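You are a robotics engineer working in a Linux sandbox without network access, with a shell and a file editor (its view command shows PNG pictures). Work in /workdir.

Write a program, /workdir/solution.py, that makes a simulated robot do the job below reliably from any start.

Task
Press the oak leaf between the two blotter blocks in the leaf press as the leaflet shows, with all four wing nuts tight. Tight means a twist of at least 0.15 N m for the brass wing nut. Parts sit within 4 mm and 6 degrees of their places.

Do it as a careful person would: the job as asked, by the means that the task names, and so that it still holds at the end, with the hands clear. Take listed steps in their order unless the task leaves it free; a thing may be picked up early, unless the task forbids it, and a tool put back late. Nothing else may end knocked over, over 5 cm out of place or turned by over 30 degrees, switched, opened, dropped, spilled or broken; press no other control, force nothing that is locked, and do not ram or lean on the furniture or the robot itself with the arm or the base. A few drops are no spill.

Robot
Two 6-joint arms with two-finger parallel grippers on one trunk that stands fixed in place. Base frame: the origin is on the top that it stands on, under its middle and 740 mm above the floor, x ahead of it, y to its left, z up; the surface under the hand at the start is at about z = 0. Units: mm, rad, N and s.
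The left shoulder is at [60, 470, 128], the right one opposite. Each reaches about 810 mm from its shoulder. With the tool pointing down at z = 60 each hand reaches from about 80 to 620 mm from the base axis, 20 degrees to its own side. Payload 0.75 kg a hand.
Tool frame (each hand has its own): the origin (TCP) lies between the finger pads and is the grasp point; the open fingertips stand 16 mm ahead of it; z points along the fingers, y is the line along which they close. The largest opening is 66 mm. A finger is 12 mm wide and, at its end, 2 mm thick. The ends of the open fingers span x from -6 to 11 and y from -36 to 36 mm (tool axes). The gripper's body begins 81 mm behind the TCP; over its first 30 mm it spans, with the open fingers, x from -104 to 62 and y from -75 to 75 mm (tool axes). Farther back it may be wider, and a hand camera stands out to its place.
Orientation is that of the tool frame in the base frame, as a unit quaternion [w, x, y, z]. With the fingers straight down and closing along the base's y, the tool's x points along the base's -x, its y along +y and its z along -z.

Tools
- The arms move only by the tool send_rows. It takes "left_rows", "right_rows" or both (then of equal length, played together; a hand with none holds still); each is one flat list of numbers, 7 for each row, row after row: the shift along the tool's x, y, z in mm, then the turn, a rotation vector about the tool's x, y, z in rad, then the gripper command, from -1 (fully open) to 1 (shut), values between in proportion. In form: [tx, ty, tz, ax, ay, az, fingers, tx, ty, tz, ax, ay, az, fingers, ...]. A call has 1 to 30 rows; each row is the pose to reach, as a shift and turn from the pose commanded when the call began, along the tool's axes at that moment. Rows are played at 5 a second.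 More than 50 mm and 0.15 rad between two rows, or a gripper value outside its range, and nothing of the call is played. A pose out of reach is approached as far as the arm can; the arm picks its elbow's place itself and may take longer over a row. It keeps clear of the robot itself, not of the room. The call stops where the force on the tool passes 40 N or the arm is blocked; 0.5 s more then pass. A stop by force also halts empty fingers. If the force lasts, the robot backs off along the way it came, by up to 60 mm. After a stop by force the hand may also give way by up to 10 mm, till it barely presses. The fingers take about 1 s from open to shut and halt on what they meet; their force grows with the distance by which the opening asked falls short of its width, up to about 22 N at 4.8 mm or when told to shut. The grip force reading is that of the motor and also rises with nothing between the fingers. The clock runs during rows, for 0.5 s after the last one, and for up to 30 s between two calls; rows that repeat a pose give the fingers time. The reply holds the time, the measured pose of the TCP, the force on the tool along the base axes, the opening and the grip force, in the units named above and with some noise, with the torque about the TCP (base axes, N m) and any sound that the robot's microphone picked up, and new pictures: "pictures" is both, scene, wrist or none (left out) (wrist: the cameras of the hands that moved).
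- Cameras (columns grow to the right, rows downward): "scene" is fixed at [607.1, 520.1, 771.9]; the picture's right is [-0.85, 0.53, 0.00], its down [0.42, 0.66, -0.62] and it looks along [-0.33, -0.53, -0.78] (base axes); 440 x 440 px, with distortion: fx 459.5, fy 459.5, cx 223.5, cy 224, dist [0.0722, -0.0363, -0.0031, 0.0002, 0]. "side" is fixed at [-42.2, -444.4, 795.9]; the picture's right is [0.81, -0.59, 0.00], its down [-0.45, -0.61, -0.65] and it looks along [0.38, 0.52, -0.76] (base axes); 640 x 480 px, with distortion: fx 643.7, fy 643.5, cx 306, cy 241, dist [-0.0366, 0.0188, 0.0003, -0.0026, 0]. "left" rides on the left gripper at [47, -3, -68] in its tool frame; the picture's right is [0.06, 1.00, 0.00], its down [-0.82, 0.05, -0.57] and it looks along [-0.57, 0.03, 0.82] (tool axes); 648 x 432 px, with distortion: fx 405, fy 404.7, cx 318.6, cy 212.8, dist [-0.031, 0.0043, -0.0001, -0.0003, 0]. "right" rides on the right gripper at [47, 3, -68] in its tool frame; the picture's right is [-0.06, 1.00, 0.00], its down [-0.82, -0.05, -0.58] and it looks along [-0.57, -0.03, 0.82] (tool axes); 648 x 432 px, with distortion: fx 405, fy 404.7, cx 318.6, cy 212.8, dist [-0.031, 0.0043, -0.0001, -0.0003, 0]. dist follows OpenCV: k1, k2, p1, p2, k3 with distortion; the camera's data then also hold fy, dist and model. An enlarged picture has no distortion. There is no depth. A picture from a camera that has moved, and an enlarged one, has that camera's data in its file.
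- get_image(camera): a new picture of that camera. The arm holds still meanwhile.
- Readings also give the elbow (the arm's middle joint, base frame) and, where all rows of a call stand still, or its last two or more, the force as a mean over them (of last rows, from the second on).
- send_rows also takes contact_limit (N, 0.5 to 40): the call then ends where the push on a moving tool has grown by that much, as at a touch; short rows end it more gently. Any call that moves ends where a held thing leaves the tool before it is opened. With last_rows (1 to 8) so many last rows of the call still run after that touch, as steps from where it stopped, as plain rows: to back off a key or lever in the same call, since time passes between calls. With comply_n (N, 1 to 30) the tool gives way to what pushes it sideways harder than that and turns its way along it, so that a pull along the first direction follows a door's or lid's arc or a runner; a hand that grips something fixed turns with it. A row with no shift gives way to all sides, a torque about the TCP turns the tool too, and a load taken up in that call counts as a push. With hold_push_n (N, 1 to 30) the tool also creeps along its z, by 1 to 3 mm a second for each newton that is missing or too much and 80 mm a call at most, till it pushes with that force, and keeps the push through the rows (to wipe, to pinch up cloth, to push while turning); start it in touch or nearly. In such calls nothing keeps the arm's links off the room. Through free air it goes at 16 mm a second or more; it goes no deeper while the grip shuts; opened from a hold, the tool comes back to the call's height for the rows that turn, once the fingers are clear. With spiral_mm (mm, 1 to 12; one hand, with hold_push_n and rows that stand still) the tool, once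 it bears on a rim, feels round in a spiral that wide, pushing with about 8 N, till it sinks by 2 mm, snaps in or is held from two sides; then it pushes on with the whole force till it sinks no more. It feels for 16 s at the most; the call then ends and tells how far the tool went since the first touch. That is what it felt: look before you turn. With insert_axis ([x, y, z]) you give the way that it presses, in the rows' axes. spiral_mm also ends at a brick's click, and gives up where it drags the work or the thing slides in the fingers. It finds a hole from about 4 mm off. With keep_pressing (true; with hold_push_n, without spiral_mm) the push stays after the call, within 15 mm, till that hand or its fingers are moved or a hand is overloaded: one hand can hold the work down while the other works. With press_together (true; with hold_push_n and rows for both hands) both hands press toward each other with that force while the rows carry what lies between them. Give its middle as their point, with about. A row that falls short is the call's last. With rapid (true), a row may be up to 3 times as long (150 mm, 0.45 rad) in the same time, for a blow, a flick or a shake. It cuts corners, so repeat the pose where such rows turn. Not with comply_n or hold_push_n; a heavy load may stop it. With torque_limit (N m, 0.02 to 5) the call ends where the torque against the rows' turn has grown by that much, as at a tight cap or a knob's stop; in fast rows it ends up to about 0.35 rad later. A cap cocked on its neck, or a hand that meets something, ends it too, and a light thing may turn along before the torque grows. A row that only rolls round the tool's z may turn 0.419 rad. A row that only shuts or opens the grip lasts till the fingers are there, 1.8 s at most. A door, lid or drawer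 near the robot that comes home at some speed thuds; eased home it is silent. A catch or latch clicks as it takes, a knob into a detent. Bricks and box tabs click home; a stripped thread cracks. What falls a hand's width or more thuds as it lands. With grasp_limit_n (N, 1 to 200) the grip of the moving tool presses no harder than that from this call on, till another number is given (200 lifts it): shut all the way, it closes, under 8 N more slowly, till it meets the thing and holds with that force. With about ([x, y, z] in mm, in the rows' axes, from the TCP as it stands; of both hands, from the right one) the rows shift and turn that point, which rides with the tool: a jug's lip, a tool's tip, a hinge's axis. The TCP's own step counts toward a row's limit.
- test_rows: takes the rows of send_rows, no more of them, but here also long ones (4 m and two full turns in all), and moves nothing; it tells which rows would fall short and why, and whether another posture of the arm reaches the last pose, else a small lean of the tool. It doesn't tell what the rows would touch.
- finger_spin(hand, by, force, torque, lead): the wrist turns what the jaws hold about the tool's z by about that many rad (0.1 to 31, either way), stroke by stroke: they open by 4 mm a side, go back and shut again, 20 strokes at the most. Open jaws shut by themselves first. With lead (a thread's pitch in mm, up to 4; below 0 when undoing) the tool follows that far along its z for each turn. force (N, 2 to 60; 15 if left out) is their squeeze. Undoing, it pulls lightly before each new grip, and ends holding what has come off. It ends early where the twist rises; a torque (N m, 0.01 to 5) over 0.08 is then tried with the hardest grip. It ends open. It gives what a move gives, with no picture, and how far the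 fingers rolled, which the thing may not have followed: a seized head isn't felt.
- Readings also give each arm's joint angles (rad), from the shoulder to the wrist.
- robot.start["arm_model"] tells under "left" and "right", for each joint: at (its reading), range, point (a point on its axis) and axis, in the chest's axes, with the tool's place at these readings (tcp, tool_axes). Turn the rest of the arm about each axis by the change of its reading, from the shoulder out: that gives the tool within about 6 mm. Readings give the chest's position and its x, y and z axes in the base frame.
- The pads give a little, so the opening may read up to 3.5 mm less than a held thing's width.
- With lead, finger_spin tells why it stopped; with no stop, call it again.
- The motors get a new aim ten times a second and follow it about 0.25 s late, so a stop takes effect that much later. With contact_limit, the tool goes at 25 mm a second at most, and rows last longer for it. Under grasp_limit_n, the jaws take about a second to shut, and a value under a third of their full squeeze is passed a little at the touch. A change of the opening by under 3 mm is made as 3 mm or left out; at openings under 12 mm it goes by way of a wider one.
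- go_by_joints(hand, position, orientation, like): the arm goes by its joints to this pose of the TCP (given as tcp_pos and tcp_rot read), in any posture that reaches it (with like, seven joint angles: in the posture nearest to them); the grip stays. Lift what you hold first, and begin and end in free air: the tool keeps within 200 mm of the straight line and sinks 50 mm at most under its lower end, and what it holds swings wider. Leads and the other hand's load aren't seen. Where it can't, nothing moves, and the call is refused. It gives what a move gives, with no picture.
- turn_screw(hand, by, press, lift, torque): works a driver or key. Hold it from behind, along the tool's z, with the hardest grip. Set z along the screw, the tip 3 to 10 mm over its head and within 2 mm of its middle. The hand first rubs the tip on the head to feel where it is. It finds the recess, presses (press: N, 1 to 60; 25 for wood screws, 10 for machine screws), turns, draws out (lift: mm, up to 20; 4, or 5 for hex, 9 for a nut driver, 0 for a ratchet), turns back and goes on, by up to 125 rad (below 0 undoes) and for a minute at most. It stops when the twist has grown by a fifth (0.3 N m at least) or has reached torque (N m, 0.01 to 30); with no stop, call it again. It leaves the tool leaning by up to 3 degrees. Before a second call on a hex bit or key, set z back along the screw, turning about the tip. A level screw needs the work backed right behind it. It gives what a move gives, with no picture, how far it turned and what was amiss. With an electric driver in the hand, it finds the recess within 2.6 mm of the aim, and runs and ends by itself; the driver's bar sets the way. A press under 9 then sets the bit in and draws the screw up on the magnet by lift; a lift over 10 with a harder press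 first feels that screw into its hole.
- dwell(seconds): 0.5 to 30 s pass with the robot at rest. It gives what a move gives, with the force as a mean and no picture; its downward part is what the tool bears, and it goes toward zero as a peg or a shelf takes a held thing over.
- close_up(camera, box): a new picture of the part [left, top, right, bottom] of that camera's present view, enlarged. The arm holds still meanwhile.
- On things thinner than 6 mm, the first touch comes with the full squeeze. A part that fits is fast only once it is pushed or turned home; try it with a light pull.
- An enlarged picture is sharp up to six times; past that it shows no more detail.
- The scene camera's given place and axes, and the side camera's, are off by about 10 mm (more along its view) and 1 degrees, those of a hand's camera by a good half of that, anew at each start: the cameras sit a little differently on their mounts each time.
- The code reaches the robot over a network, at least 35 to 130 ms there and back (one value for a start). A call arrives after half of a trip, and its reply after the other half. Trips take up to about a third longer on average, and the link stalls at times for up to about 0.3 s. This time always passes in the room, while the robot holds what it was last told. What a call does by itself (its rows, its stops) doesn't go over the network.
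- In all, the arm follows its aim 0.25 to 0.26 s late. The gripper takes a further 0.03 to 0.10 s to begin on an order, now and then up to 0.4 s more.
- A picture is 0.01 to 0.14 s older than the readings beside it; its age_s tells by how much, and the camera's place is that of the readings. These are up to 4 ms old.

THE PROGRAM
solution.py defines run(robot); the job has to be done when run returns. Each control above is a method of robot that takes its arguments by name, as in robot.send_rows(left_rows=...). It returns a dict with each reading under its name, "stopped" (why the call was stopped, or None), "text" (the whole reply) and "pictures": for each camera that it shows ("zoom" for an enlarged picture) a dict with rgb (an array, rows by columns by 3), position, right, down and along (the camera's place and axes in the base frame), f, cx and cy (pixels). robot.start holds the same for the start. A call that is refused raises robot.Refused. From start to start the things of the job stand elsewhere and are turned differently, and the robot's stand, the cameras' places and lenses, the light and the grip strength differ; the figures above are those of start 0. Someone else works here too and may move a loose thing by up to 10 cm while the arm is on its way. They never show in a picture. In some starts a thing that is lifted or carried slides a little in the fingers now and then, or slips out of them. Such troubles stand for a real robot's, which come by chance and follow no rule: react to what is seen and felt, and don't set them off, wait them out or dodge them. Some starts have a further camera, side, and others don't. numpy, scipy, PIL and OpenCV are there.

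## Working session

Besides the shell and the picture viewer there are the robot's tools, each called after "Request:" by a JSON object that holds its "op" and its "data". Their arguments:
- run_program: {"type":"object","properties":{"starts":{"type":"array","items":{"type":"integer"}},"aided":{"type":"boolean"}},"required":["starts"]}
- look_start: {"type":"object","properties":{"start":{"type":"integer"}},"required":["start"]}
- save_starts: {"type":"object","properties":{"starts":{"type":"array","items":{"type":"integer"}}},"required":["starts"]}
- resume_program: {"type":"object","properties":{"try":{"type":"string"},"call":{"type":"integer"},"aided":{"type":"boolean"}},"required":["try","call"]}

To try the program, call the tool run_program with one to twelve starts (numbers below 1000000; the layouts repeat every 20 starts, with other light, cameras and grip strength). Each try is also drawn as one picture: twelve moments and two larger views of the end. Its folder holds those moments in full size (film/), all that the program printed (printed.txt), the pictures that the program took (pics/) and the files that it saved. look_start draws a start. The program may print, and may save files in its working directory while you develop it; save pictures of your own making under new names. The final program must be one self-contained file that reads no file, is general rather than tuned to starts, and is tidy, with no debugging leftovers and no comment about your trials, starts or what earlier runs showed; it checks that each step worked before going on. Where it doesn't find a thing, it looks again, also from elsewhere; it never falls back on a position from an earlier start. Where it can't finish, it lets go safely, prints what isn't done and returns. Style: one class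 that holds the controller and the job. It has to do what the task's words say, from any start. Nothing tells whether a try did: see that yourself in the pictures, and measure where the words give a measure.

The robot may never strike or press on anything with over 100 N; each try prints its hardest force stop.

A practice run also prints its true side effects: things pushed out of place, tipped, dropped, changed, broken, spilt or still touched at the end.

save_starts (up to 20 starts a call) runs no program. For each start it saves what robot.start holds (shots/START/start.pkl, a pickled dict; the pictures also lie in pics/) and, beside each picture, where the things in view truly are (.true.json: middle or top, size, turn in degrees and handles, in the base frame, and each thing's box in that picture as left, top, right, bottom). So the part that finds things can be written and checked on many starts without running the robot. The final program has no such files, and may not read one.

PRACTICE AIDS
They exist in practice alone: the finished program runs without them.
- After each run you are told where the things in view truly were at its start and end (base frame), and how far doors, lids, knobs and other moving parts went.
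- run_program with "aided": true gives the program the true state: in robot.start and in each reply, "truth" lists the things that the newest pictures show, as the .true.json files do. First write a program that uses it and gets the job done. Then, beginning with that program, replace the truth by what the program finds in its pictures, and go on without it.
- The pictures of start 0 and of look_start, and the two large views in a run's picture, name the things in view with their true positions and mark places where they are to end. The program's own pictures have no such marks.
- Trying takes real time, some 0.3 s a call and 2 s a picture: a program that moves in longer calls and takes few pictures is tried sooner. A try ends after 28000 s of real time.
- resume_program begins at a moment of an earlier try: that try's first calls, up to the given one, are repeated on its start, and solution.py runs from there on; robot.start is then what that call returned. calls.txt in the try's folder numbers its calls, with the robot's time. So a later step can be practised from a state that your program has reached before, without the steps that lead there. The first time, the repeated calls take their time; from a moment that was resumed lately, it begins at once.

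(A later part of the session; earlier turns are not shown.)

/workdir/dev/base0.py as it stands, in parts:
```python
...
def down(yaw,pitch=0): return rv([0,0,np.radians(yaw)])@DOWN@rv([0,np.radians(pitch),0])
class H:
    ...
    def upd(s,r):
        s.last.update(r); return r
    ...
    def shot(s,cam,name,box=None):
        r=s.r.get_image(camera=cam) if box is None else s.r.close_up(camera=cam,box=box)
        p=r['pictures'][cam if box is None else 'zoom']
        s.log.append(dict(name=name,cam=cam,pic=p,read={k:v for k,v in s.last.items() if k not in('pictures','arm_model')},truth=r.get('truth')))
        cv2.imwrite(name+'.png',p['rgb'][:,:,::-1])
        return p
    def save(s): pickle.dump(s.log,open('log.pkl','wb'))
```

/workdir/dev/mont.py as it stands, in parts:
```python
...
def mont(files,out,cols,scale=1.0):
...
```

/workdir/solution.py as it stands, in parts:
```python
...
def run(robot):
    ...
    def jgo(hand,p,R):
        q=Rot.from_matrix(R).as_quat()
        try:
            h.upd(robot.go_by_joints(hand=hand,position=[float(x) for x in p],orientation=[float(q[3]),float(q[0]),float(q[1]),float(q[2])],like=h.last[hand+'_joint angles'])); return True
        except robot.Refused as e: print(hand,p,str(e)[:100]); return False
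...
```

View /workdir/dev/m1.png

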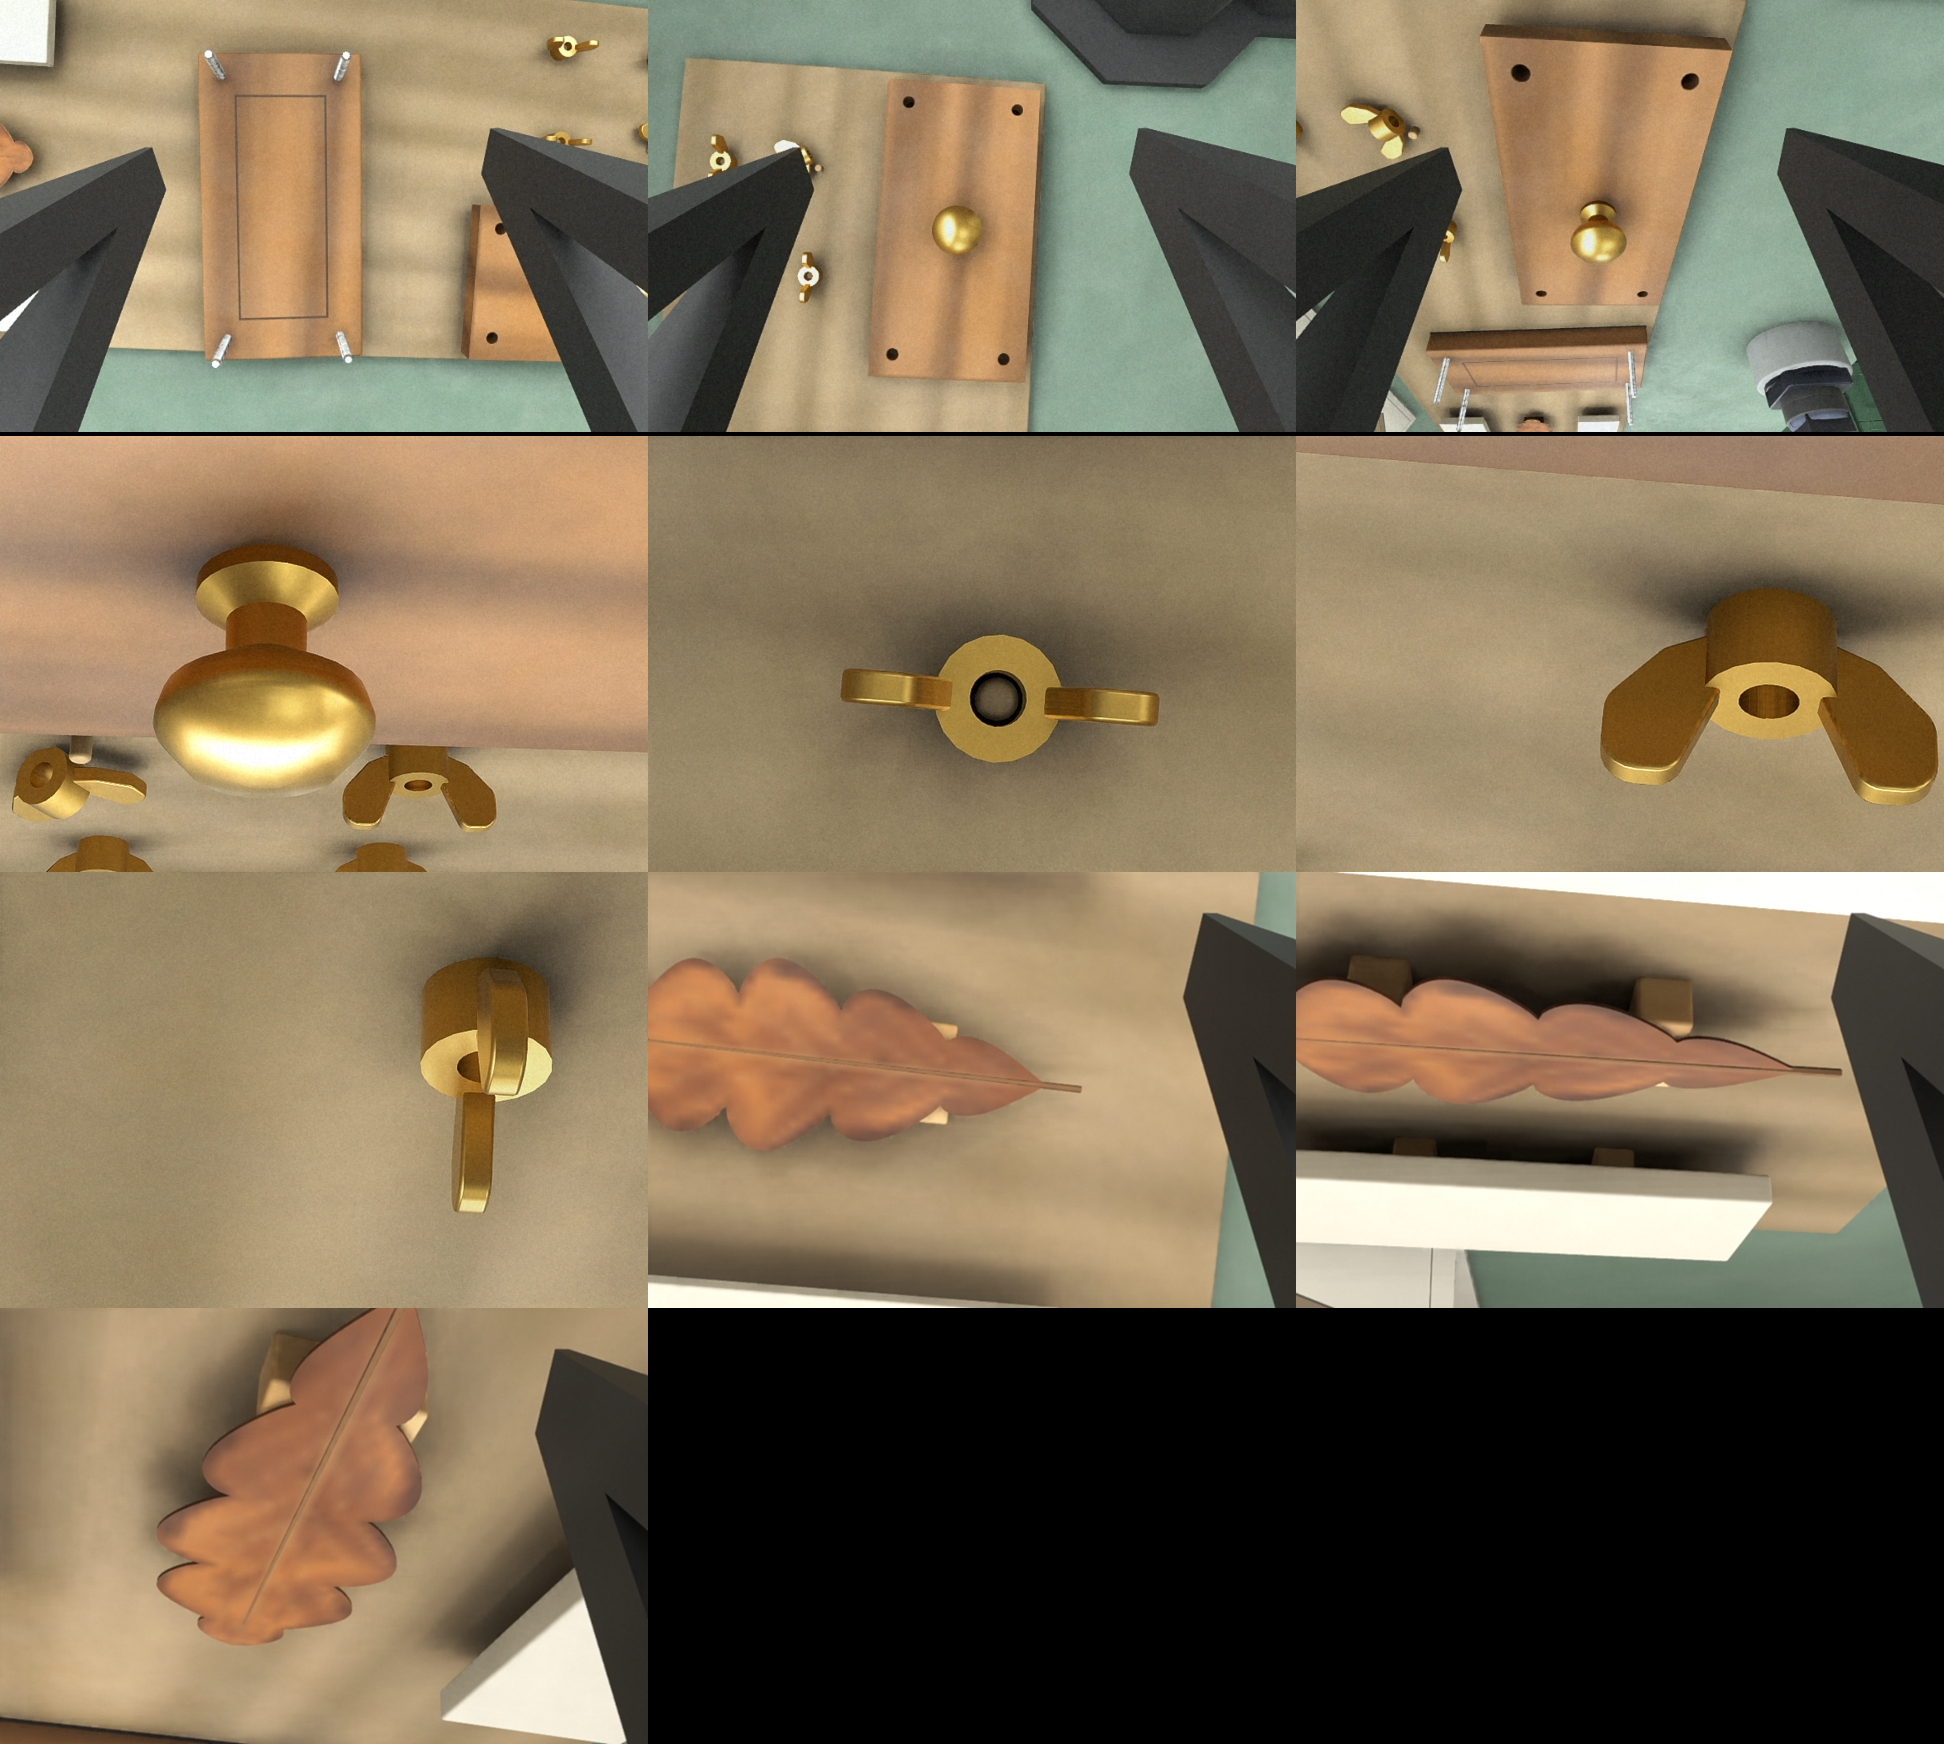

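```bash
cd /workdir; cat > dev/vis0.py <<'E'
import numpy as np, cv2
from scipy.spatial.transform import Rotation as Rot
np.set_printoptions(precision=2,suppress=True,linewidth=180)
def rv(v): return cv2.Rodrigues(np.asarray(v,float))[0]
def vec(R): return Rot.from_matrix(R[:3,:3]).as_rotvec()
def quat(q): return Rot.from_quat([q[1],q[2],q[3],q[0]]).as_matrix()
def pose(p=(0,0,0),R=np.eye(3)):
    T=np.eye(4);T[:3,:3]=R;T[:3,3]=p;return T
def flat(x,y,z,yaw): return pose((x,y,z),rv((0,0,yaw)))
def twist(x): return pose(x[:3],rv(x[3:]))
def untwist(T): return np.r_[T[:3,3],vec(T)]
inv=np.linalg.inv
def app(T,P): return np.asarray(P,float)@T[:3,:3].T+T[:3,3]
def make_view(p):
    K=np.array([[p['f'],0,p['cx']],[0,p.get('fy',p['f']),p['cy']],[0,0,1]])
    im=p['rgb']
    if 'dist' in p:
        mx,my=cv2.initUndistortRectifyMap(K,np.array(p['dist'],float),None,K,im.shape[1::-1],cv2.CV_32FC1)
        im=cv2.remap(im,mx,my,cv2.INTER_CUBIC,borderMode=cv2.BORDER_REPLICATE)
    R=Rot.from_matrix(np.array([p['right'],p['down'],p['along']]).T).as_matrix()
    g=np.log(cv2.GaussianBlur(im.astype(np.float32),(0,0),.7)+10)
    ch=np.dstack([g.mean(2),g[...,0]-g[...,1],g[...,1]-g[...,2]])
    return dict(K=K,T=pose(p['position'],R),rgb=im,ch=ch,free=cv2.erode((im.max(2)>0).astype(np.uint8),np.ones((3,3))))
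def proj(v,P):
    c=app(inv(v['T']),P); z=np.maximum(c[...,2:],1)
    return c[...,:2]/z*np.diag(v['K'])[:2]+v['K'][:2,2]
def onplane(v,uv,z):
    uv=np.asarray(uv,float); d=np.concatenate([(uv-v['K'][:2,2])/np.diag(v['K'])[:2],np.ones(uv.shape[:-1]+(1,))],-1)@v['T'][:3,:3].T
    return v['T'][:3,3]+d*((z-v['T'][2,3])/d[...,2:])
def samp(img,uv,interp=cv2.INTER_LINEAR,border=cv2.BORDER_REPLICATE):
    uv=uv.astype(np.float32); return cv2.remap(img,uv[...,0],uv[...,1],interp,borderMode=border)
def line(a,b,step=4,trim=0):
    a=np.array(a,float);b=np.array(b,float);L=np.linalg.norm(b-a);t=(b-a)/L;n=max(1,int((L-2*trim)/step))
    s=trim+(np.arange(n)+.5)/n*(L-2*trim)
    return np.c_[a+s[:,None]*t,np.tile(t,(n,1))]
def loop(P,step=4,trim=0): return np.vstack([line(a,b,step,trim) for a,b in zip(P,np.roll(P,-1,0))])
def rect(a,b,z): return np.array([[a,b,z],[-a,b,z],[-a,-b,z],[a,-b,z]],float)
def ring(x,y,z,r,n=16):
    a=np.arange(n)*2*np.pi/n; return np.c_[x+r*np.cos(a),y+r*np.sin(a),np.full(n,z),-np.sin(a),np.cos(a),0*a]
def search(v,uv,nrm,r,kind,w):
    """returns offset, strength"""
    k=np.arange(-r-3,r+4.); tg=nrm[:,::-1]*[1,-1]
    g=uv[:,None]+k[None,:,None]*nrm[:,None]
    pr=sum(samp(v['ch'],g+s*tg[:,None]) for s in(-1,0,1))/3
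    if kind=='step': S=(pr[:,4:-2]-pr[:,2:-4])@w
    elif kind=='any': S=np.linalg.norm((pr[:,4:-2]-pr[:,2:-4])*w,axis=2)
    else: S=((pr[:,6:]+pr[:,:-6])/2-pr[:,3:-3])@w
    ok=samp(v['free'],g,cv2.INTER_NEAREST,cv2.BORDER_CONSTANT).min(1)>0
    k=k[3:-3]
    pk=(S[:,1:-1]>=S[:,2:])&(S[:,1:-1]>=S[:,:-2])
    j=1+np.argmax(np.where(pk,S[:,1:-1]*np.exp(-.5*(k[1:-1]/r)**2),-1),1); i=np.arange(len(j))
    a,b,c=S[i,j-1],S[i,j],S[i,j+1]
    return k[j]+np.clip(.5*(a-c)/np.minimum(a-2*b+c,-1e-9),-.5,.5),np.where(pk.any(1),b,0),ok
def measure(v,T,model,r):
    out=[]
    for gi,(E,kind,w,th) in enumerate(model(app(inv(T),v['T'][:3,3]))):
        if not len(E): continue
        uv=proj(v,app(T,E[:,:3])); t=proj(v,app(T,E[:,:3]+.1*E[:,3:]))-uv; t/=np.linalg.norm(t,axis=1)[:,None]+1e-12
        n=t[:,::-1]*[1,-1]   # ccw seen from the camera: n points inward
        d,s,ok=search(v,uv,n,r,kind,np.array(w,float))
        out.append(np.c_[E[:,:3],uv+d[:,None]*n,n,np.clip(s/th-.3,0,1),np.full(len(E),gi)][ok])
    return np.vstack(out)
def fit(views,T0,model,sig,radii=(16,10,6,4,3,3),T=None):
    T=T0 if T is None else T; W=1/np.array(sig,float)
    for r in radii:
        M=[measure(v,T,model,r) for v in views]
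        res=lambda T:np.concatenate([((proj(v,app(T,m[:,:3]))-m[:,3:5])*m[:,5:7]).sum(1) for v,m in zip(views,M)])
        w0=np.concatenate([m[:,7] for m in M])
        e=res(T); J=np.array([(res(T@twist(d))-e)/d.sum() for d in np.diag([.01]*3+[1e-4]*3)]).T
        x=np.zeros(6); x0=untwist(inv(T0)@T)
        for c in(r/1.5,r/3,r/5,r/5):
            c=max(c,.6); w=w0/(1+((e+J@x)/c)**2)**2/c**2
            H=(J.T*w)@J+np.diag(W**2); x=-np.linalg.solve(H,J.T@(w*e)+W**2*x0)
        T=T@twist(x)
    e=res(T); good=(abs(e)<1.2)*w0
    return T,dict(score=good.sum()/max(1,len(e)),n=len(e),M=M,e=e,H=H)
def draw(v,T,model,info=None,scale=1):
    im=cv2.resize(v['rgb'][:,:,::-1].copy(),None,fx=scale,fy=scale,interpolation=cv2.INTER_CUBIC)
    for E,*_ in model(app(inv(T),v['T'][:3,3])):
        if len(E):
            for u in proj(v,app(T,E[:,:3])): cv2.circle(im,tuple(np.round(((u+.5)*scale-.5)*16).astype(int)),12,(255,0,0),-1,cv2.LINE_AA,4)
    if info: cv2.putText(im,info,(5,20),0,.6,(0,0,255),2)
    return im
def cyl(x,y,z0,z1,r,eye,step=3):
    d=eye[:2]-(x,y); d/=np.linalg.norm(d); n=np.array([-d[1],d[0]])*r
    return np.vstack([line((x+n[0],y+n[1],z0),(x+n[0],y+n[1],z1),step),line((x-n[0],y-n[1],z1),(x-n[0],y-n[1],z0),step)])
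def base_model(a=76.3,b=30.2,sx=89,sy=39,h=42,r=3,A=105,B=55,t=20):
    def m(eye):
        top=[];bot=[]
        C=rect(A,B,0)
        for p,q in zip(C,np.roll(C,-1,0)):
            if np.cross(q-p,eye-p)[2]>0: top.append(line(p,q,5,4))
            else: bot.append(line(p-[0,0,t],q-[0,0,t],5,4))
        return [(loop(rect(a,b,0),4,2),'line',(1,0,0),.06),
                (np.vstack(top),'step',(0,1,0),.03),
                (np.vstack([cyl(x,y,6,h-4,r,eye) for x,y,_ in rect(sx,sy,0)]),'step',(.2,-1,-1),.08)]
    return m
def ortho(v,z,x0,x1,y0,y1,s=2.):
    X,Y=np.meshgrid(np.arange(x0,x1,s),np.arange(y0,y1,s))
    uv=proj(v,np.dstack([X,Y,0*X+z]))
    return samp(v['ch'],uv),samp(v['free'],uv,cv2.INTER_NEAREST,cv2.BORDER_CONSTANT),X,Y
E
cat > dev/an2.py <<'E'
import sys,pickle; sys.path.insert(0,'/workdir/dev')
from vis0 import *; from mont import mont
from scipy import ndimage
out=[];ims=[]
for run,(bx,by,yaw) in (('005_start6',(245,-1,31)),('005_start11',(277,-8,1))):
  for e in pickle.load(open(f'runs/{run}/log.pkl','rb')):
    if not(e['name'].startswith('cal') or e['name'].startswith('base')) or '_z' in e['name']: continue
    v=make_view(e['pic']); v['free']&=cv2.erode((v['ch'][...,0]>np.log(72)).astype(np.uint8),np.ones((3,3)))|(ndimage.binary_opening(v['ch'][...,0]<np.log(72),iterations=8)==0)
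    best=None
    for dx in(-30,-10,10,30):
      for dy in(-30,-10,10,30):
        T0=flat(bx+dx,by+dy,29,np.radians(yaw))
        T,i=fit([v],T0,base_model(),[20,20,8,.06,.06,.06],(24,16,10,6,4,3,3))
        if best is None or i['score']*i['n']>best[1]['score']*best[1]['n']: best=T,i
    T,i=best; T,i=fit([v],T,base_model(),[20,20,20,.1,.1,.1],(4,3,3))
    x=untwist(inv(flat(bx,by,29,np.radians(yaw)))@T)
    print(run,e['name'],round(i['score'],2),i['n'],x[:3],np.degrees(x[3:]))
    ims.append(draw(v,T,base_model(),e['name'])); out.append((run,e,v,T,i['score']))
pickle.dump(out,open('dev/basefits.pkl','wb'))
mont(ims[:36:3],'dev/m1.png',3)
E
time python3 dev/an2.py
```

```text
005_start6 base_o1 0.98 282 [ -8.94 -25.44  -8.56] [-0.38  4.26 -4.92]
005_start6 base_o2 0.83 231 [  5.86 -10.28  -3.74] [ 0.79  3.85 -5.33]
005_start6 cal_left0 0.96 262 [-8.01  9.44  9.95] [1.43 3.33 1.75]
005_start6 cal_left1 0.97 198 [-10.35   8.74   3.62] [1.17 3.03 1.97]
005_start6 cal_left2 0.9 217 [-3.16  6.78 11.39] [1.23 3.21 1.97]
005_start6 cal_left3 0.88 233 [-9.04  8.96  7.21] [0.58 3.12 0.79]
005_start6 cal_left4 0.98 295 [-5.13  9.39  8.81] [1.12 2.93 1.26]
005_start6 cal_left5 0.96 251 [-12.07   8.77   6.95] [0.32 2.92 0.45]
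005_start6 cal_left6 0.97 204 [-9.26  7.99  6.88] [0.84 3.1  1.53]
005_start6 cal_left7 0.85 249 [-10.78  10.12   6.72] [0.81 3.21 1.31]
005_start6 cal_left8 0.99 247 [-8.28 10.33  8.98] [1.37 2.96 1.18]
005_start6 cal_left9 0.95 242 [-13.94  11.37  -0.36] [2.18 3.34 0.82]
005_start6 cal_left10 0.98 242 [-11.06  13.31  -3.32] [2.09 3.05 1.58]
005_start6 cal_left11 0.97 242 [-8.19  7.85 11.45] [1.14 3.4  1.33]
005_start6 cal_left12 0.97 224 [-9.76  6.36  8.45] [0.43 3.47 1.23]
005_start6 cal_left13 0.94 223 [-8.35 12.41 -0.81] [1.81 3.21 2.22]
005_start6 cal_right0 0.94 282 [ -4.68 -23.71  -8.83] [-0.86  4.21 -5.19]
005_start6 cal_right1 0.95 282 [ -6.84 -24.05  -7.92] [-0.38  3.94 -5.14]
005_start6 cal_right2 0.91 236 [ -1.45 -15.11  -6.96] [-0.29  3.58 -4.8 ]
005_start6 cal_right3 0.9 238 [ -0.79 -18.66  -7.66] [-0.4   4.13 -5.19]
005_start6 cal_right4 0.98 270 [ -7.81 -19.16  -3.69] [-0.6   3.98 -4.16]
005_start6 cal_right5 0.88 249 [  0.77 -13.72  -4.34] [-0.35  3.69 -4.9 ]
005_start6 cal_right6 0.96 281 [ -5.56 -22.12  -7.85] [-0.94  4.24 -4.91]
005_start6 cal_right7 0.99 282 [ -8.53 -24.22  -7.63] [-0.69  4.13 -4.63]
005_start6 cal_right9 0.96 276 [ -9.35 -32.42 -10.2 ] [-0.06  4.07 -5.75]
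005_start6 cal_right10 0.94 242 [ -1.56 -23.   -11.57] [-0.35  4.13 -5.2 ]
005_start6 cal_right11 0.98 242 [-16.61 -23.41  -5.03] [-0.73  4.46 -3.47]
005_start6 cal_right12 0.98 302 [ -9.46 -22.75  -1.97] [-1.36  3.55 -2.98]
005_start6 cal_right13 0.99 292 [ -7.16 -19.73  -1.4 ] [-1.1   3.53 -3.31]
005_start11 base_top 0.98 302 [ 0.4  26.62 16.79] [ 4.23 -2.29 -2.69]
005_start11 cal_left0 0.97 259 [-28.37  -7.88  11.24] [-2.2   2.63 -1.94]
005_start11 cal_left1 0.87 255 [-18.6  -14.56   3.66] [-1.96  2.7  -1.86]
005_start11 cal_left2 0.87 211 [-22.89  -1.05  11.17] [-2.22  2.36 -1.57]
005_start11 cal_left4 0.98 234 [-24.65   1.44   5.73] [-2.03  3.73 -2.43]
005_start11 cal_left6 0.93 270 [-20.11 -13.64   5.09] [-3.07  3.67 -2.13]
005_start11 cal_left7 0.98 228 [-25.78 -12.25   4.75] [-3.02  2.83 -2.15]
005_start11 cal_left8 0.97 241 [-28.91  -2.75   6.86] [-2.17  3.59 -2.41]
005_start11 cal_left9 0.95 282 [-18.72 -19.3   -0.6 ] [-1.81  2.77 -2.62]
005_start11 cal_left10 0.95 282 [-19.39 -16.18  -1.63] [-1.03  3.12 -2.13]
005_start11 cal_left11 0.94 254 [-27.47  -2.95  12.15] [-2.11  2.72 -2.25]
005_start11 cal_left12 0.97 259 [-19.18 -13.79   5.11] [-3.49  2.67 -2.36]
005_start11 cal_left13 0.87 231 [-19.55 -13.03   1.34] [-0.69  2.83 -1.57]
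005_start11 cal_right0 0.95 219 [ 0.43  5.34 17.6 ] [ 1.79 -0.47 -4.3 ]
005_start11 cal_right1 0.94 229 [-2.61  6.59 16.48] [ 1.94 -0.61 -4.43]
005_start11 cal_right2 0.97 234 [11.32  4.61 14.67] [ 0.56 -1.92 -4.83]
005_start11 cal_right3 0.9 222 [ 5.03  3.33 16.56] [ 1.13 -0.47 -4.24]
005_start11 cal_right4 0.96 233 [ 1.5   7.69 12.09] [ 1.22 -2.07 -5.05]
005_start11 cal_right5 0.92 249 [11.11  5.29 13.71] [ 0.37 -1.87 -4.59]
005_start11 cal_right6 0.96 237 [ 1.96  4.7  16.47] [ 1.58 -0.8  -4.48]
005_start11 cal_right7 0.98 217 [ 1.66  5.16 15.65] [ 1.59 -1.17 -4.78]
005_start11 cal_right9 0.95 213 [-8.7   7.64 16.85] [ 3.35  0.01 -3.82]
005_start11 cal_right10 0.95 262 [ 5.09  2.19 18.33] [ 1.46 -0.31 -4.29]
005_start11 cal_right11 0.97 302 [-1.18  7.91 13.74] [ 1.42 -1.02 -5.33]
005_start11 cal_right12 0.96 262 [ 6.77  6.63 12.11] [ 0.38 -2.36 -5.26]
005_start11 cal_right13 0.97 273 [ 4.87  7.96 11.06] [ 0.65 -1.91 -5.  ]
real	1m7.855s
user	1m0.015s
sys	0m8.185s
```

View /workdir/dev/m1.png

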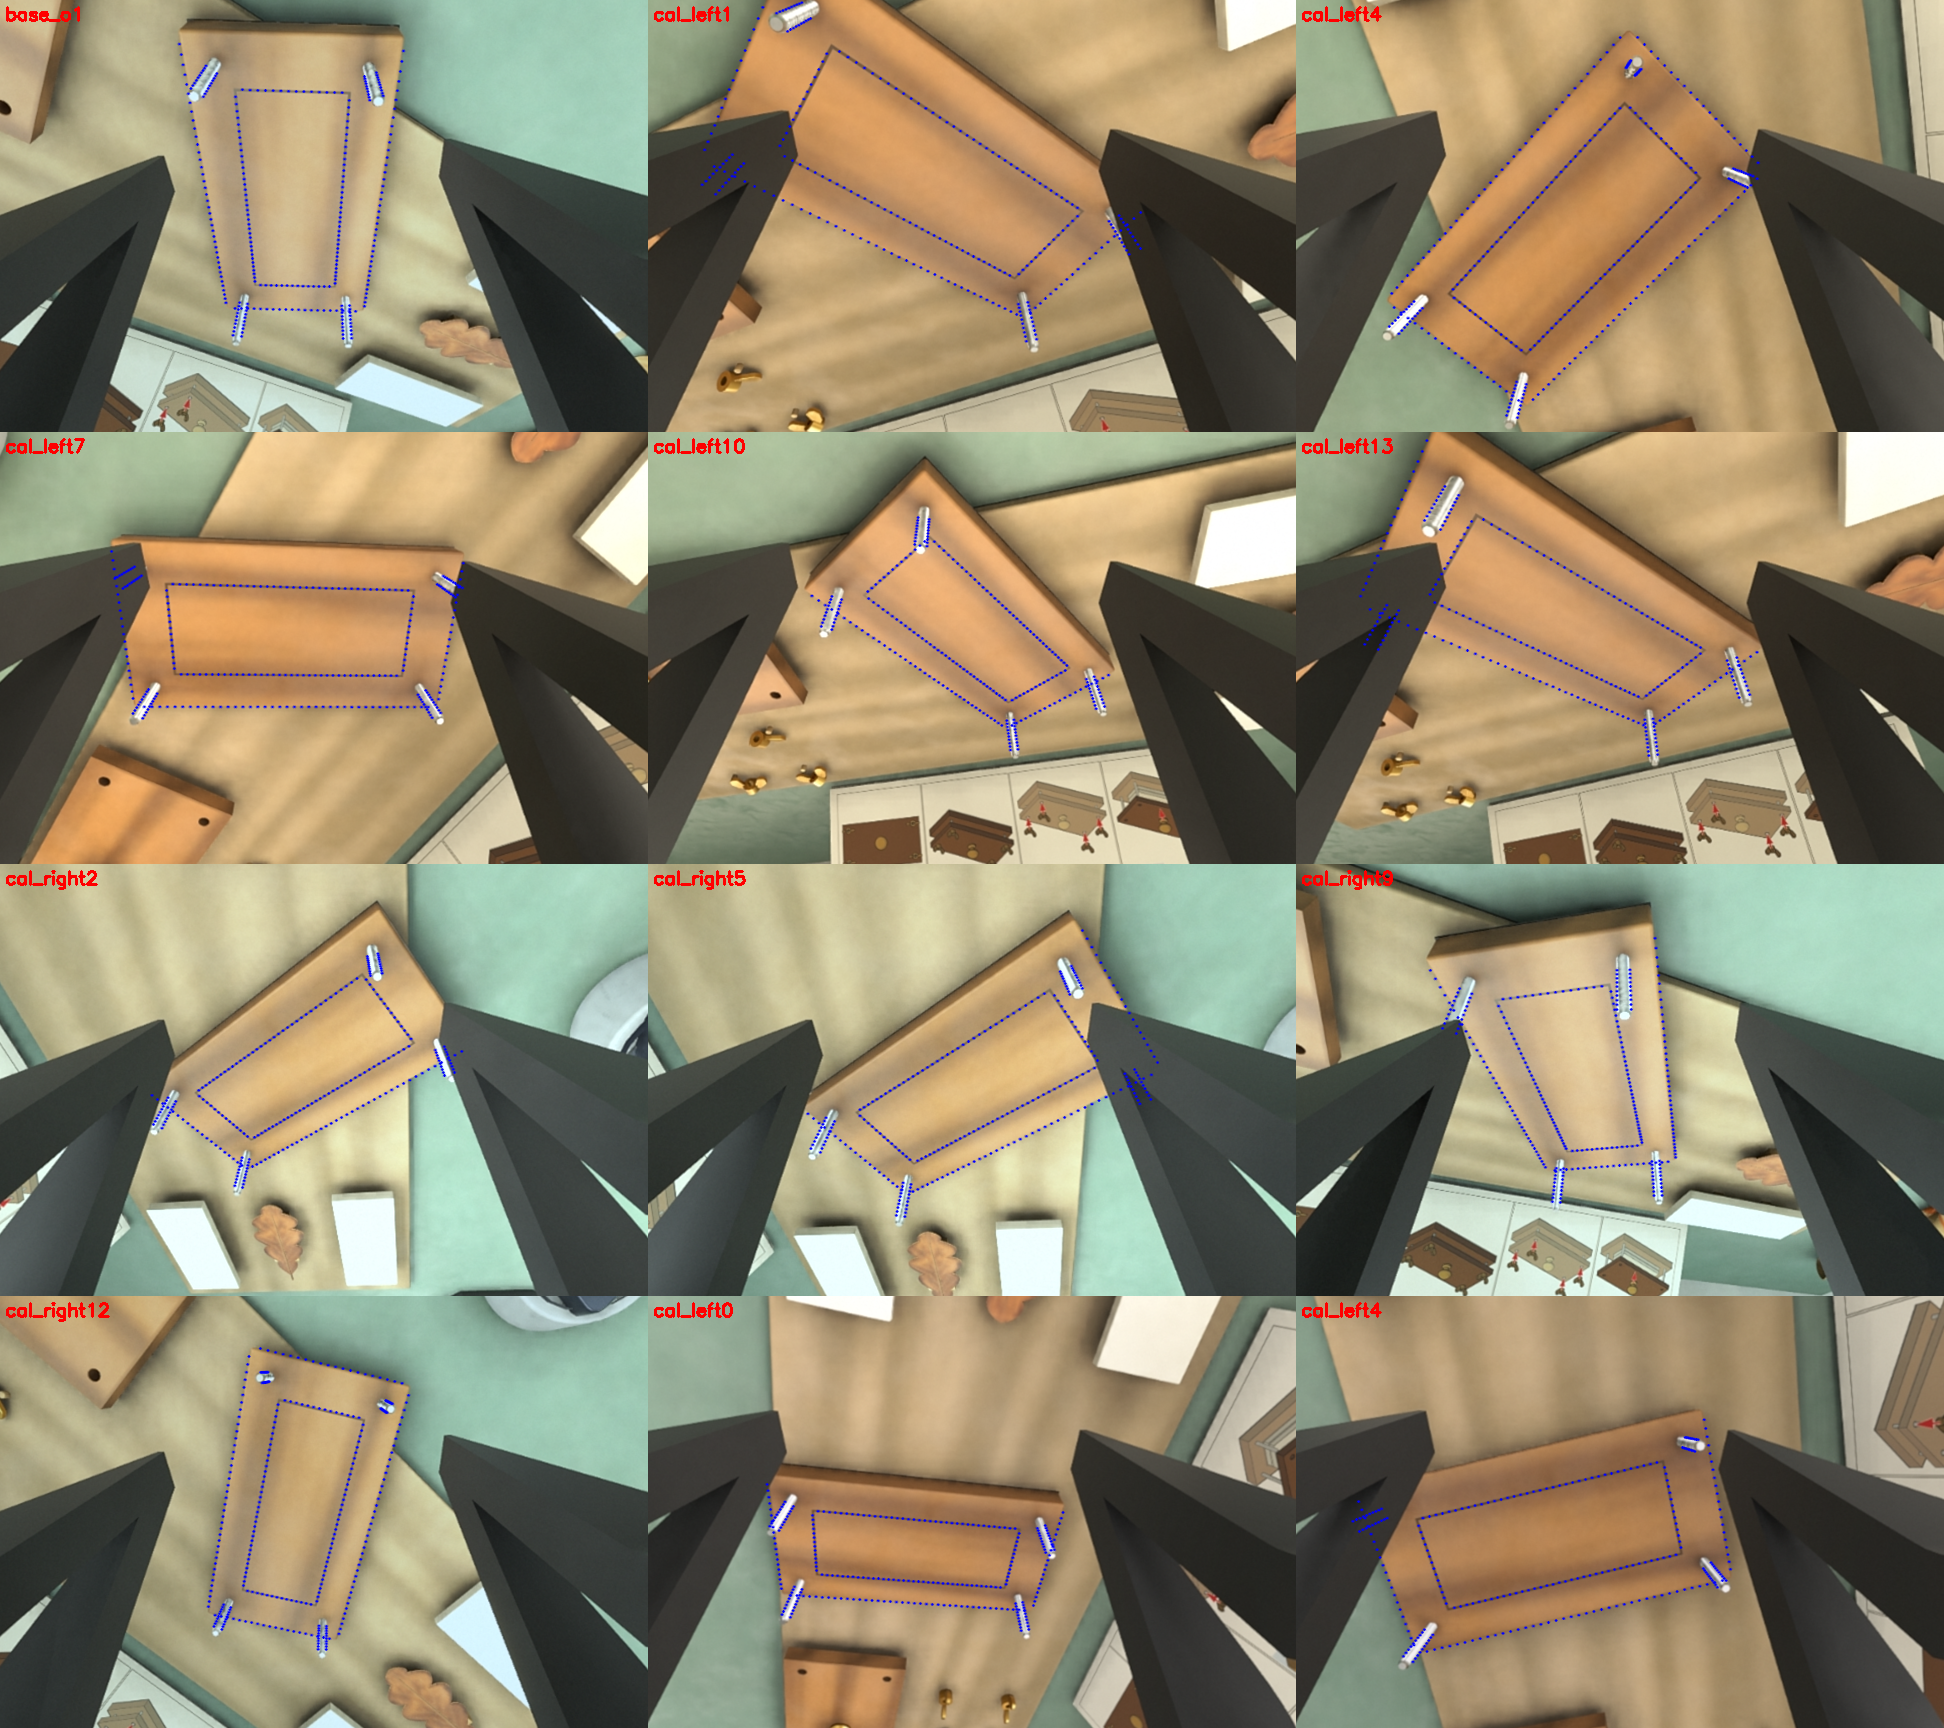

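```bash
cd /workdir; cat > dev/an3.py <<'E'
import sys,pickle; sys.path.insert(0,'/workdir/dev')
from vis0 import *
from scipy.optimize import least_squares
D=pickle.load(open('dev/basefits.pkl','rb'))
def dims(items,mk,p0,names,sig=[20,20,20,.1,.1,.1],it=4):
    p=np.array(p0,float)
    for _ in range(it):
        H=np.zeros((len(p),len(p)));g=np.zeros(len(p));sc=[]
        for k,(v,T) in enumerate(items):
            T,i=fit([v],T,mk(*p),sig,(3,3)); items[k]=(v,T); sc.append(i['score'])
            eye=app(inv(T),v['T'][:3,3]); G=mk(*p)(eye); E0=np.vstack([x[0] for x in G]); M=i['M'][0]
            idx=np.argmin(np.linalg.norm(M[:,None,:3]-E0[None,:,:3],axis=2),1)
            res=lambda T,P:((proj(v,app(T,P))-M[:,3:5])*M[:,5:7]).sum(1)
            e=res(T,M[:,:3]); Jp=[]
            for j in range(len(p)):
                for s in(1e-4,-1e-4):
                    q=p.copy();q[j]+=s;E1=np.vstack([x[0] for x in mk(*q)(eye)])
                    if E1.shape==E0.shape: break
                Jp.append((res(T,E1[idx,:3])-res(T,E0[idx,:3]))/s if E1.shape==E0.shape else 0*e)
            Jp=np.array(Jp).T; J=np.array([(res(T@twist(d),M[:,:3])-e)/d.sum() for d in np.diag([.01]*3+[1e-4]*3)]).T
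            w=M[:,7]/(1+(e/1.)**2)**2
            A=(J.T*w)@J+np.diag(1/np.array(sig)**2);B=(J.T*w)@Jp
            H+=(Jp.T*w)@Jp-B.T@np.linalg.solve(A,B); g+=Jp.T@(w*e)-B.T@np.linalg.solve(A,J.T@(w*e))
        p-=np.linalg.solve(H+np.eye(len(p))*.5,g)
        print(dict(zip(names,np.round(p,2).tolist())),round(np.mean(sc),3))
    return p
if __name__=='__main__':
    items=[(v,T) for _,e,v,T,s in D]
    p=dims(items,lambda a,b,sx,sy,r:base_model(a,b,sx,sy,42,r),[76.3,30.2,89,39,3],'a b sx sy r'.split())
    pickle.dump([(r,e,v,T,s) for (r,e,_,_,s),(v,T) in zip(D,items)],open('dev/basefits.pkl','wb'))
E
python3 dev/an3.py
cat > dev/an4.py <<'E'
import sys,pickle; sys.path.insert(0,'/workdir/dev')
from vis0 import *; from kin import Kin,J6
from scipy.optimize import least_squares
D=pickle.load(open('dev/basefits.pkl','rb'))
for run,(bx,by,yaw) in (('005_start6',(245,-1,31)),('005_start11',(277,-8,1))):
  am=pickle.load(open(f'runs/{run}/am.pkl','rb')); B=flat(bx,by,29,np.radians(yaw))
  for hand in('left','right'):
    K=Kin(am[hand]); obs=[]; Ms=[]
    for r,e,v,T,s in D:
        if r!=run or e['cam']!=hand: continue
        rd=e['read']; Tr=pose(rd[hand+'_tcp_pos'],quat(rd[hand+'_tcp_rot'])); q=np.array(rd[hand+'_joint angles'])[J6]
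        M=inv(Tr)@v['T']; Ms.append(untwist(M)); obs.append((q,inv(v['T'])@T,Tr,M))
    print(run,hand,'mount',np.mean(Ms,0),np.std(Ms,0))
    def res(x,full=False):
        o=[]
        for q,CT,Tr,M in obs:
            p,R,J=K.fk(q,True)
            g=J[2]/300
            T=pose(*K.fk(q+x[:6]-x[12:18]*g))@inv(pose(p,R))@Tr@M@twist(x[6:12])@CT
            o.append(untwist(inv(B@twist(x[18:24]))@T))
        o=np.array(o)
        if full: return o
        return np.r_[(o/[.5,.5,.5,.003,.003,.003]).ravel(),x/pri]
    for cs in(1e-6,.02):
        pri=np.array([.05]*6+[5]*3+[.01]*3+[cs]*6+[.4,.4,3,1e-4,1e-4,.007])
        s=least_squares(res,np.zeros(24),x_scale=pri); x=s.x; o=res(x,True)
        print('  off',np.degrees(x[:6]),'cam',x[6:9],np.degrees(x[9:12]),'sag',np.degrees(x[12:18]),'z',x[20].round(1),'\n      rms',o[:,:3].std(0),np.degrees(o[:,3:].std(0)))
E
python3 dev/an4.py
```

```text
{'a': 76.22, 'b': 30.25, 'sx': 89.26, 'sy': 39.11, 'r': 3.08} 0.946
{'a': 76.19, 'b': 30.28, 'sx': 89.38, 'sy': 39.17, 'r': 3.12} 0.949
{'a': 76.19, 'b': 30.29, 'sx': 89.43, 'sy': 39.19, 'r': 3.13} 0.947
{'a': 76.19, 'b': 30.29, 'sx': 89.45, 'sy': 39.2, 'r': 3.14} 0.946
005_start6 left mount [ 46.77  -1.9  -68.87  -0.49  -0.46   1.46] [0.72 0.26 0.19 0.   0.   0.  ]
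  off [ 1.36 -0.11 -0.15 -3.22 -0.4  -0.61] cam [2.34 1.38 7.05] [-0.17  0.33  0.17] sag [-0. -0. -0. -0. -0.  0.] z 3.5 
      rms [0.22 0.24 0.51] [0.22 0.14 0.07]
  off [ 1.28  0.58  0.18 -3.14 -0.59 -0.59] cam [2.03 2.74 4.59] [-0.26  0.37  0.22] sag [ 0.   -0.45 -0.22 -0.9  -0.82  0.  ] z 5.5 
      rms [0.22 0.31 0.41] [0.18 0.14 0.08]
005_start6 right mount [ 47.13   3.02 -68.15  -0.47  -0.5    1.57] [0.12 0.17 0.14 0.   0.   0.  ]
  off [ 1.94  0.01 -0.13 -2.61 -2.44 -2.85] cam [ 3.33 -3.79 -4.71] [-0.57  0.58  0.21] sag [-0.  0. -0.  0. -0. -0.] z 1.2 
      rms [0.26 0.38 0.6 ] [0.2  0.15 0.08]
  off [ 1.92  0.03  1.01 -2.59 -2.47 -2.89] cam [ 3.49 -3.67 -4.99] [-0.56  0.56  0.2 ] sag [-0.   -0.12 -1.02  0.17  0.59 -0.  ] z 1.8 
      rms [0.31 0.35 0.46] [0.21 0.15 0.08]
005_start11 left mount [ 46.59  -3.47 -68.83  -0.49  -0.46   1.46] [0.53 0.45 0.17 0.   0.   0.  ]
  off [ 0.5   0.35  0.41 -2.91 -0.14  2.83] cam [7.39 2.31 1.37] [0.24 0.39 0.09] sag [ 0. -0.  0. -0. -0. -0.] z -0.9 
      rms [0.31 0.37 0.58] [0.17 0.19 0.09]
  off [ 0.47  0.73 -0.62 -2.89 -0.21  2.83] cam [ 7.29  3.25 -0.1 ] [0.18 0.4  0.09] sag [ 0.   -0.16  0.99 -0.82 -1.42 -0.  ] z 0.4 
      rms [0.3  0.37 0.37] [0.16 0.19 0.1 ]
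005_start11 right mount [ 46.83   2.81 -68.18  -0.47  -0.5    1.57] [0.18 0.19 0.18 0.   0.   0.  ]
  off [-1.34 -0.03 -0.15  1.    2.59 -5.17] cam [ 0.49 -5.14 13.44] [-0.91 -0.37 -0.53] sag [ 0. -0.  0. -0. -0. -0.] z 0.5 
      rms [0.22 0.29 0.63] [0.19 0.21 0.08]
  off [-1.36  0.83 -0.97  1.08  2.53 -5.11] cam [ 0.54 -3.29 10.  ] [-1.14 -0.39 -0.54] sag [ 0.   -0.4   0.75 -1.41 -1.81 -0.  ] z 3.0 
      rms [0.22 0.29 0.47] [0.17 0.14 0.07]
```

```bash
cd /workdir
cat dev/base0.py > solution.py; cat >> solution.py <<'E'
def run(robot):
    h=H(robot); rng=np.random.default_rng(1)
    def jgo(hand,p,R):
        q=Rot.from_matrix(R).as_quat()
        try:
            h.upd(robot.go_by_joints(hand=hand,position=[float(x) for x in p],orientation=[float(q[3]),float(q[0]),float(q[1]),float(q[2])],like=h.last[hand+'_joint angles'])); return True
        except robot.Refused as e: print(hand,p,str(e)[:100]); return False
    jgo('left',[250,300,150],down(0)); jgo('right',[300,-250,150],down(0,10))
    for g in(-1,-.5,0,.5,.8,-1):
        h.grip={'left':g,'right':g}
        h.upd(robot.send_rows(left_rows=[0,0,0,0,0,0,g]*3,right_rows=[0,0,0,0,0,0,g]*3))
        for hand in('left','right'):
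            h.shot(hand,f'{hand}_g{g}')
    for hand in('left','right'):
        h.shot(hand,f'{hand}_tipA',[100,90,244,186]); h.shot(hand,f'{hand}_tipB',[400,90,544,186])
    for k,y in enumerate((0,-90,-45)):
        jgo('right',[250,-200,200],down(0))
        jgo('left',[250,80,120],down(y))
        R=down(90,-45); al=R@np.array([-.57,0,.82]); c=np.array([250,80,135])-al*230
        jgo('right',c-R@np.array([47,0,-68.]),R)
        h.upd(robot.dwell(seconds=.5))
        h.shot('right',f'other{k}'); h.shot('right',f'other{k}z',[180,120,468,312])
    pickle.dump(robot.start['arm_model'],open('am.pkl','wb'))
    h.save()
E
```

```text
(no output)
```

Request:
{"op": "run_program", "data": {"starts": [11]}}

```text
start 11: the program ran to its end; ended at 35 s after 42 calls; force stops 0; side effects: none; picture: runs/006_start11/film.png
truly, at the start (base frame, mm): leaf press base middle [277.0, -8.0, 40.0], turned -179.0 degrees; blotter block middle [222.0, 228.0, 26.0], turned -93.0 degrees; blotter block middle [402.0, 220.0, 26.0], turned -93.0 degrees; orange oak leaf middle [312.0, 229.0, 22.0], turned -93.0 degrees; press top plate middle [221.0, -247.0, 43.0], turned -93.0 degrees; brass wing nut middle [328.0, -212.0, 20.0], turned -93.0 degrees; brass wing nut middle [398.0, -215.0, 20.0], turned -93.0 degrees; brass wing nut middle [340.0, -297.0, 16.0], turned 118.0 degrees; brass wing nut middle [394.0, -295.0, 20.0], turned -93.0 degrees; press parts board middle [306.0, -11.0, 11.0], turned -93.0 degrees; leaf press leaflet middle [575.0, -15.0, 133.0], turned -90.0 degrees
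truly, at the end (base frame, mm): leaf press base middle [277.0, -8.0, 40.0], turned -179.0 degrees; blotter block middle [222.0, 228.0, 26.0], turned -93.0 degrees; blotter block middle [402.0, 220.0, 26.0], turned -93.0 degrees; orange oak leaf middle [312.0, 229.0, 22.0], turned -93.0 degrees; press top plate middle [221.0, -247.0, 43.0], turned -93.0 degrees; brass wing nut middle [328.0, -212.0, 20.0], turned -93.0 degrees; brass wing nut middle [398.0, -215.0, 20.0], turned -93.0 degrees; brass wing nut middle [340.0, -297.0, 16.0], turned 118.0 degrees; brass wing nut middle [394.0, -295.0, 20.0], turned -93.0 degrees; press parts board middle [306.0, -11.0, 11.0], turned -93.0 degrees; leaf press leaflet middle [575.0, -15.0, 133.0], turned -90.0 degrees; striped runner middle [341.0, 479.0, 15.0], its own corners [[341.0, 455.0, 1.0], [194.0, 528.0, 25.0], [211.0, 397.0, 1.0], [498.0, 447.0, 1.0]], 25% lying open
```

```bash
cd /workdir/runs/006_start11; python3 - <<'E'
import cv2,sys,numpy as np
sys.path.insert(0,'../../dev'); from mont import mont
g=lambda n:(255*(cv2.imread(n+'.png')/255.)**.55).astype(np.uint8)
mont([g(n) for n in 'right_tipA right_tipB right_g0.5 other0 other0z other1z'.split()],'../../dev/m1.png',3)
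E
```

```text
(no output)
```

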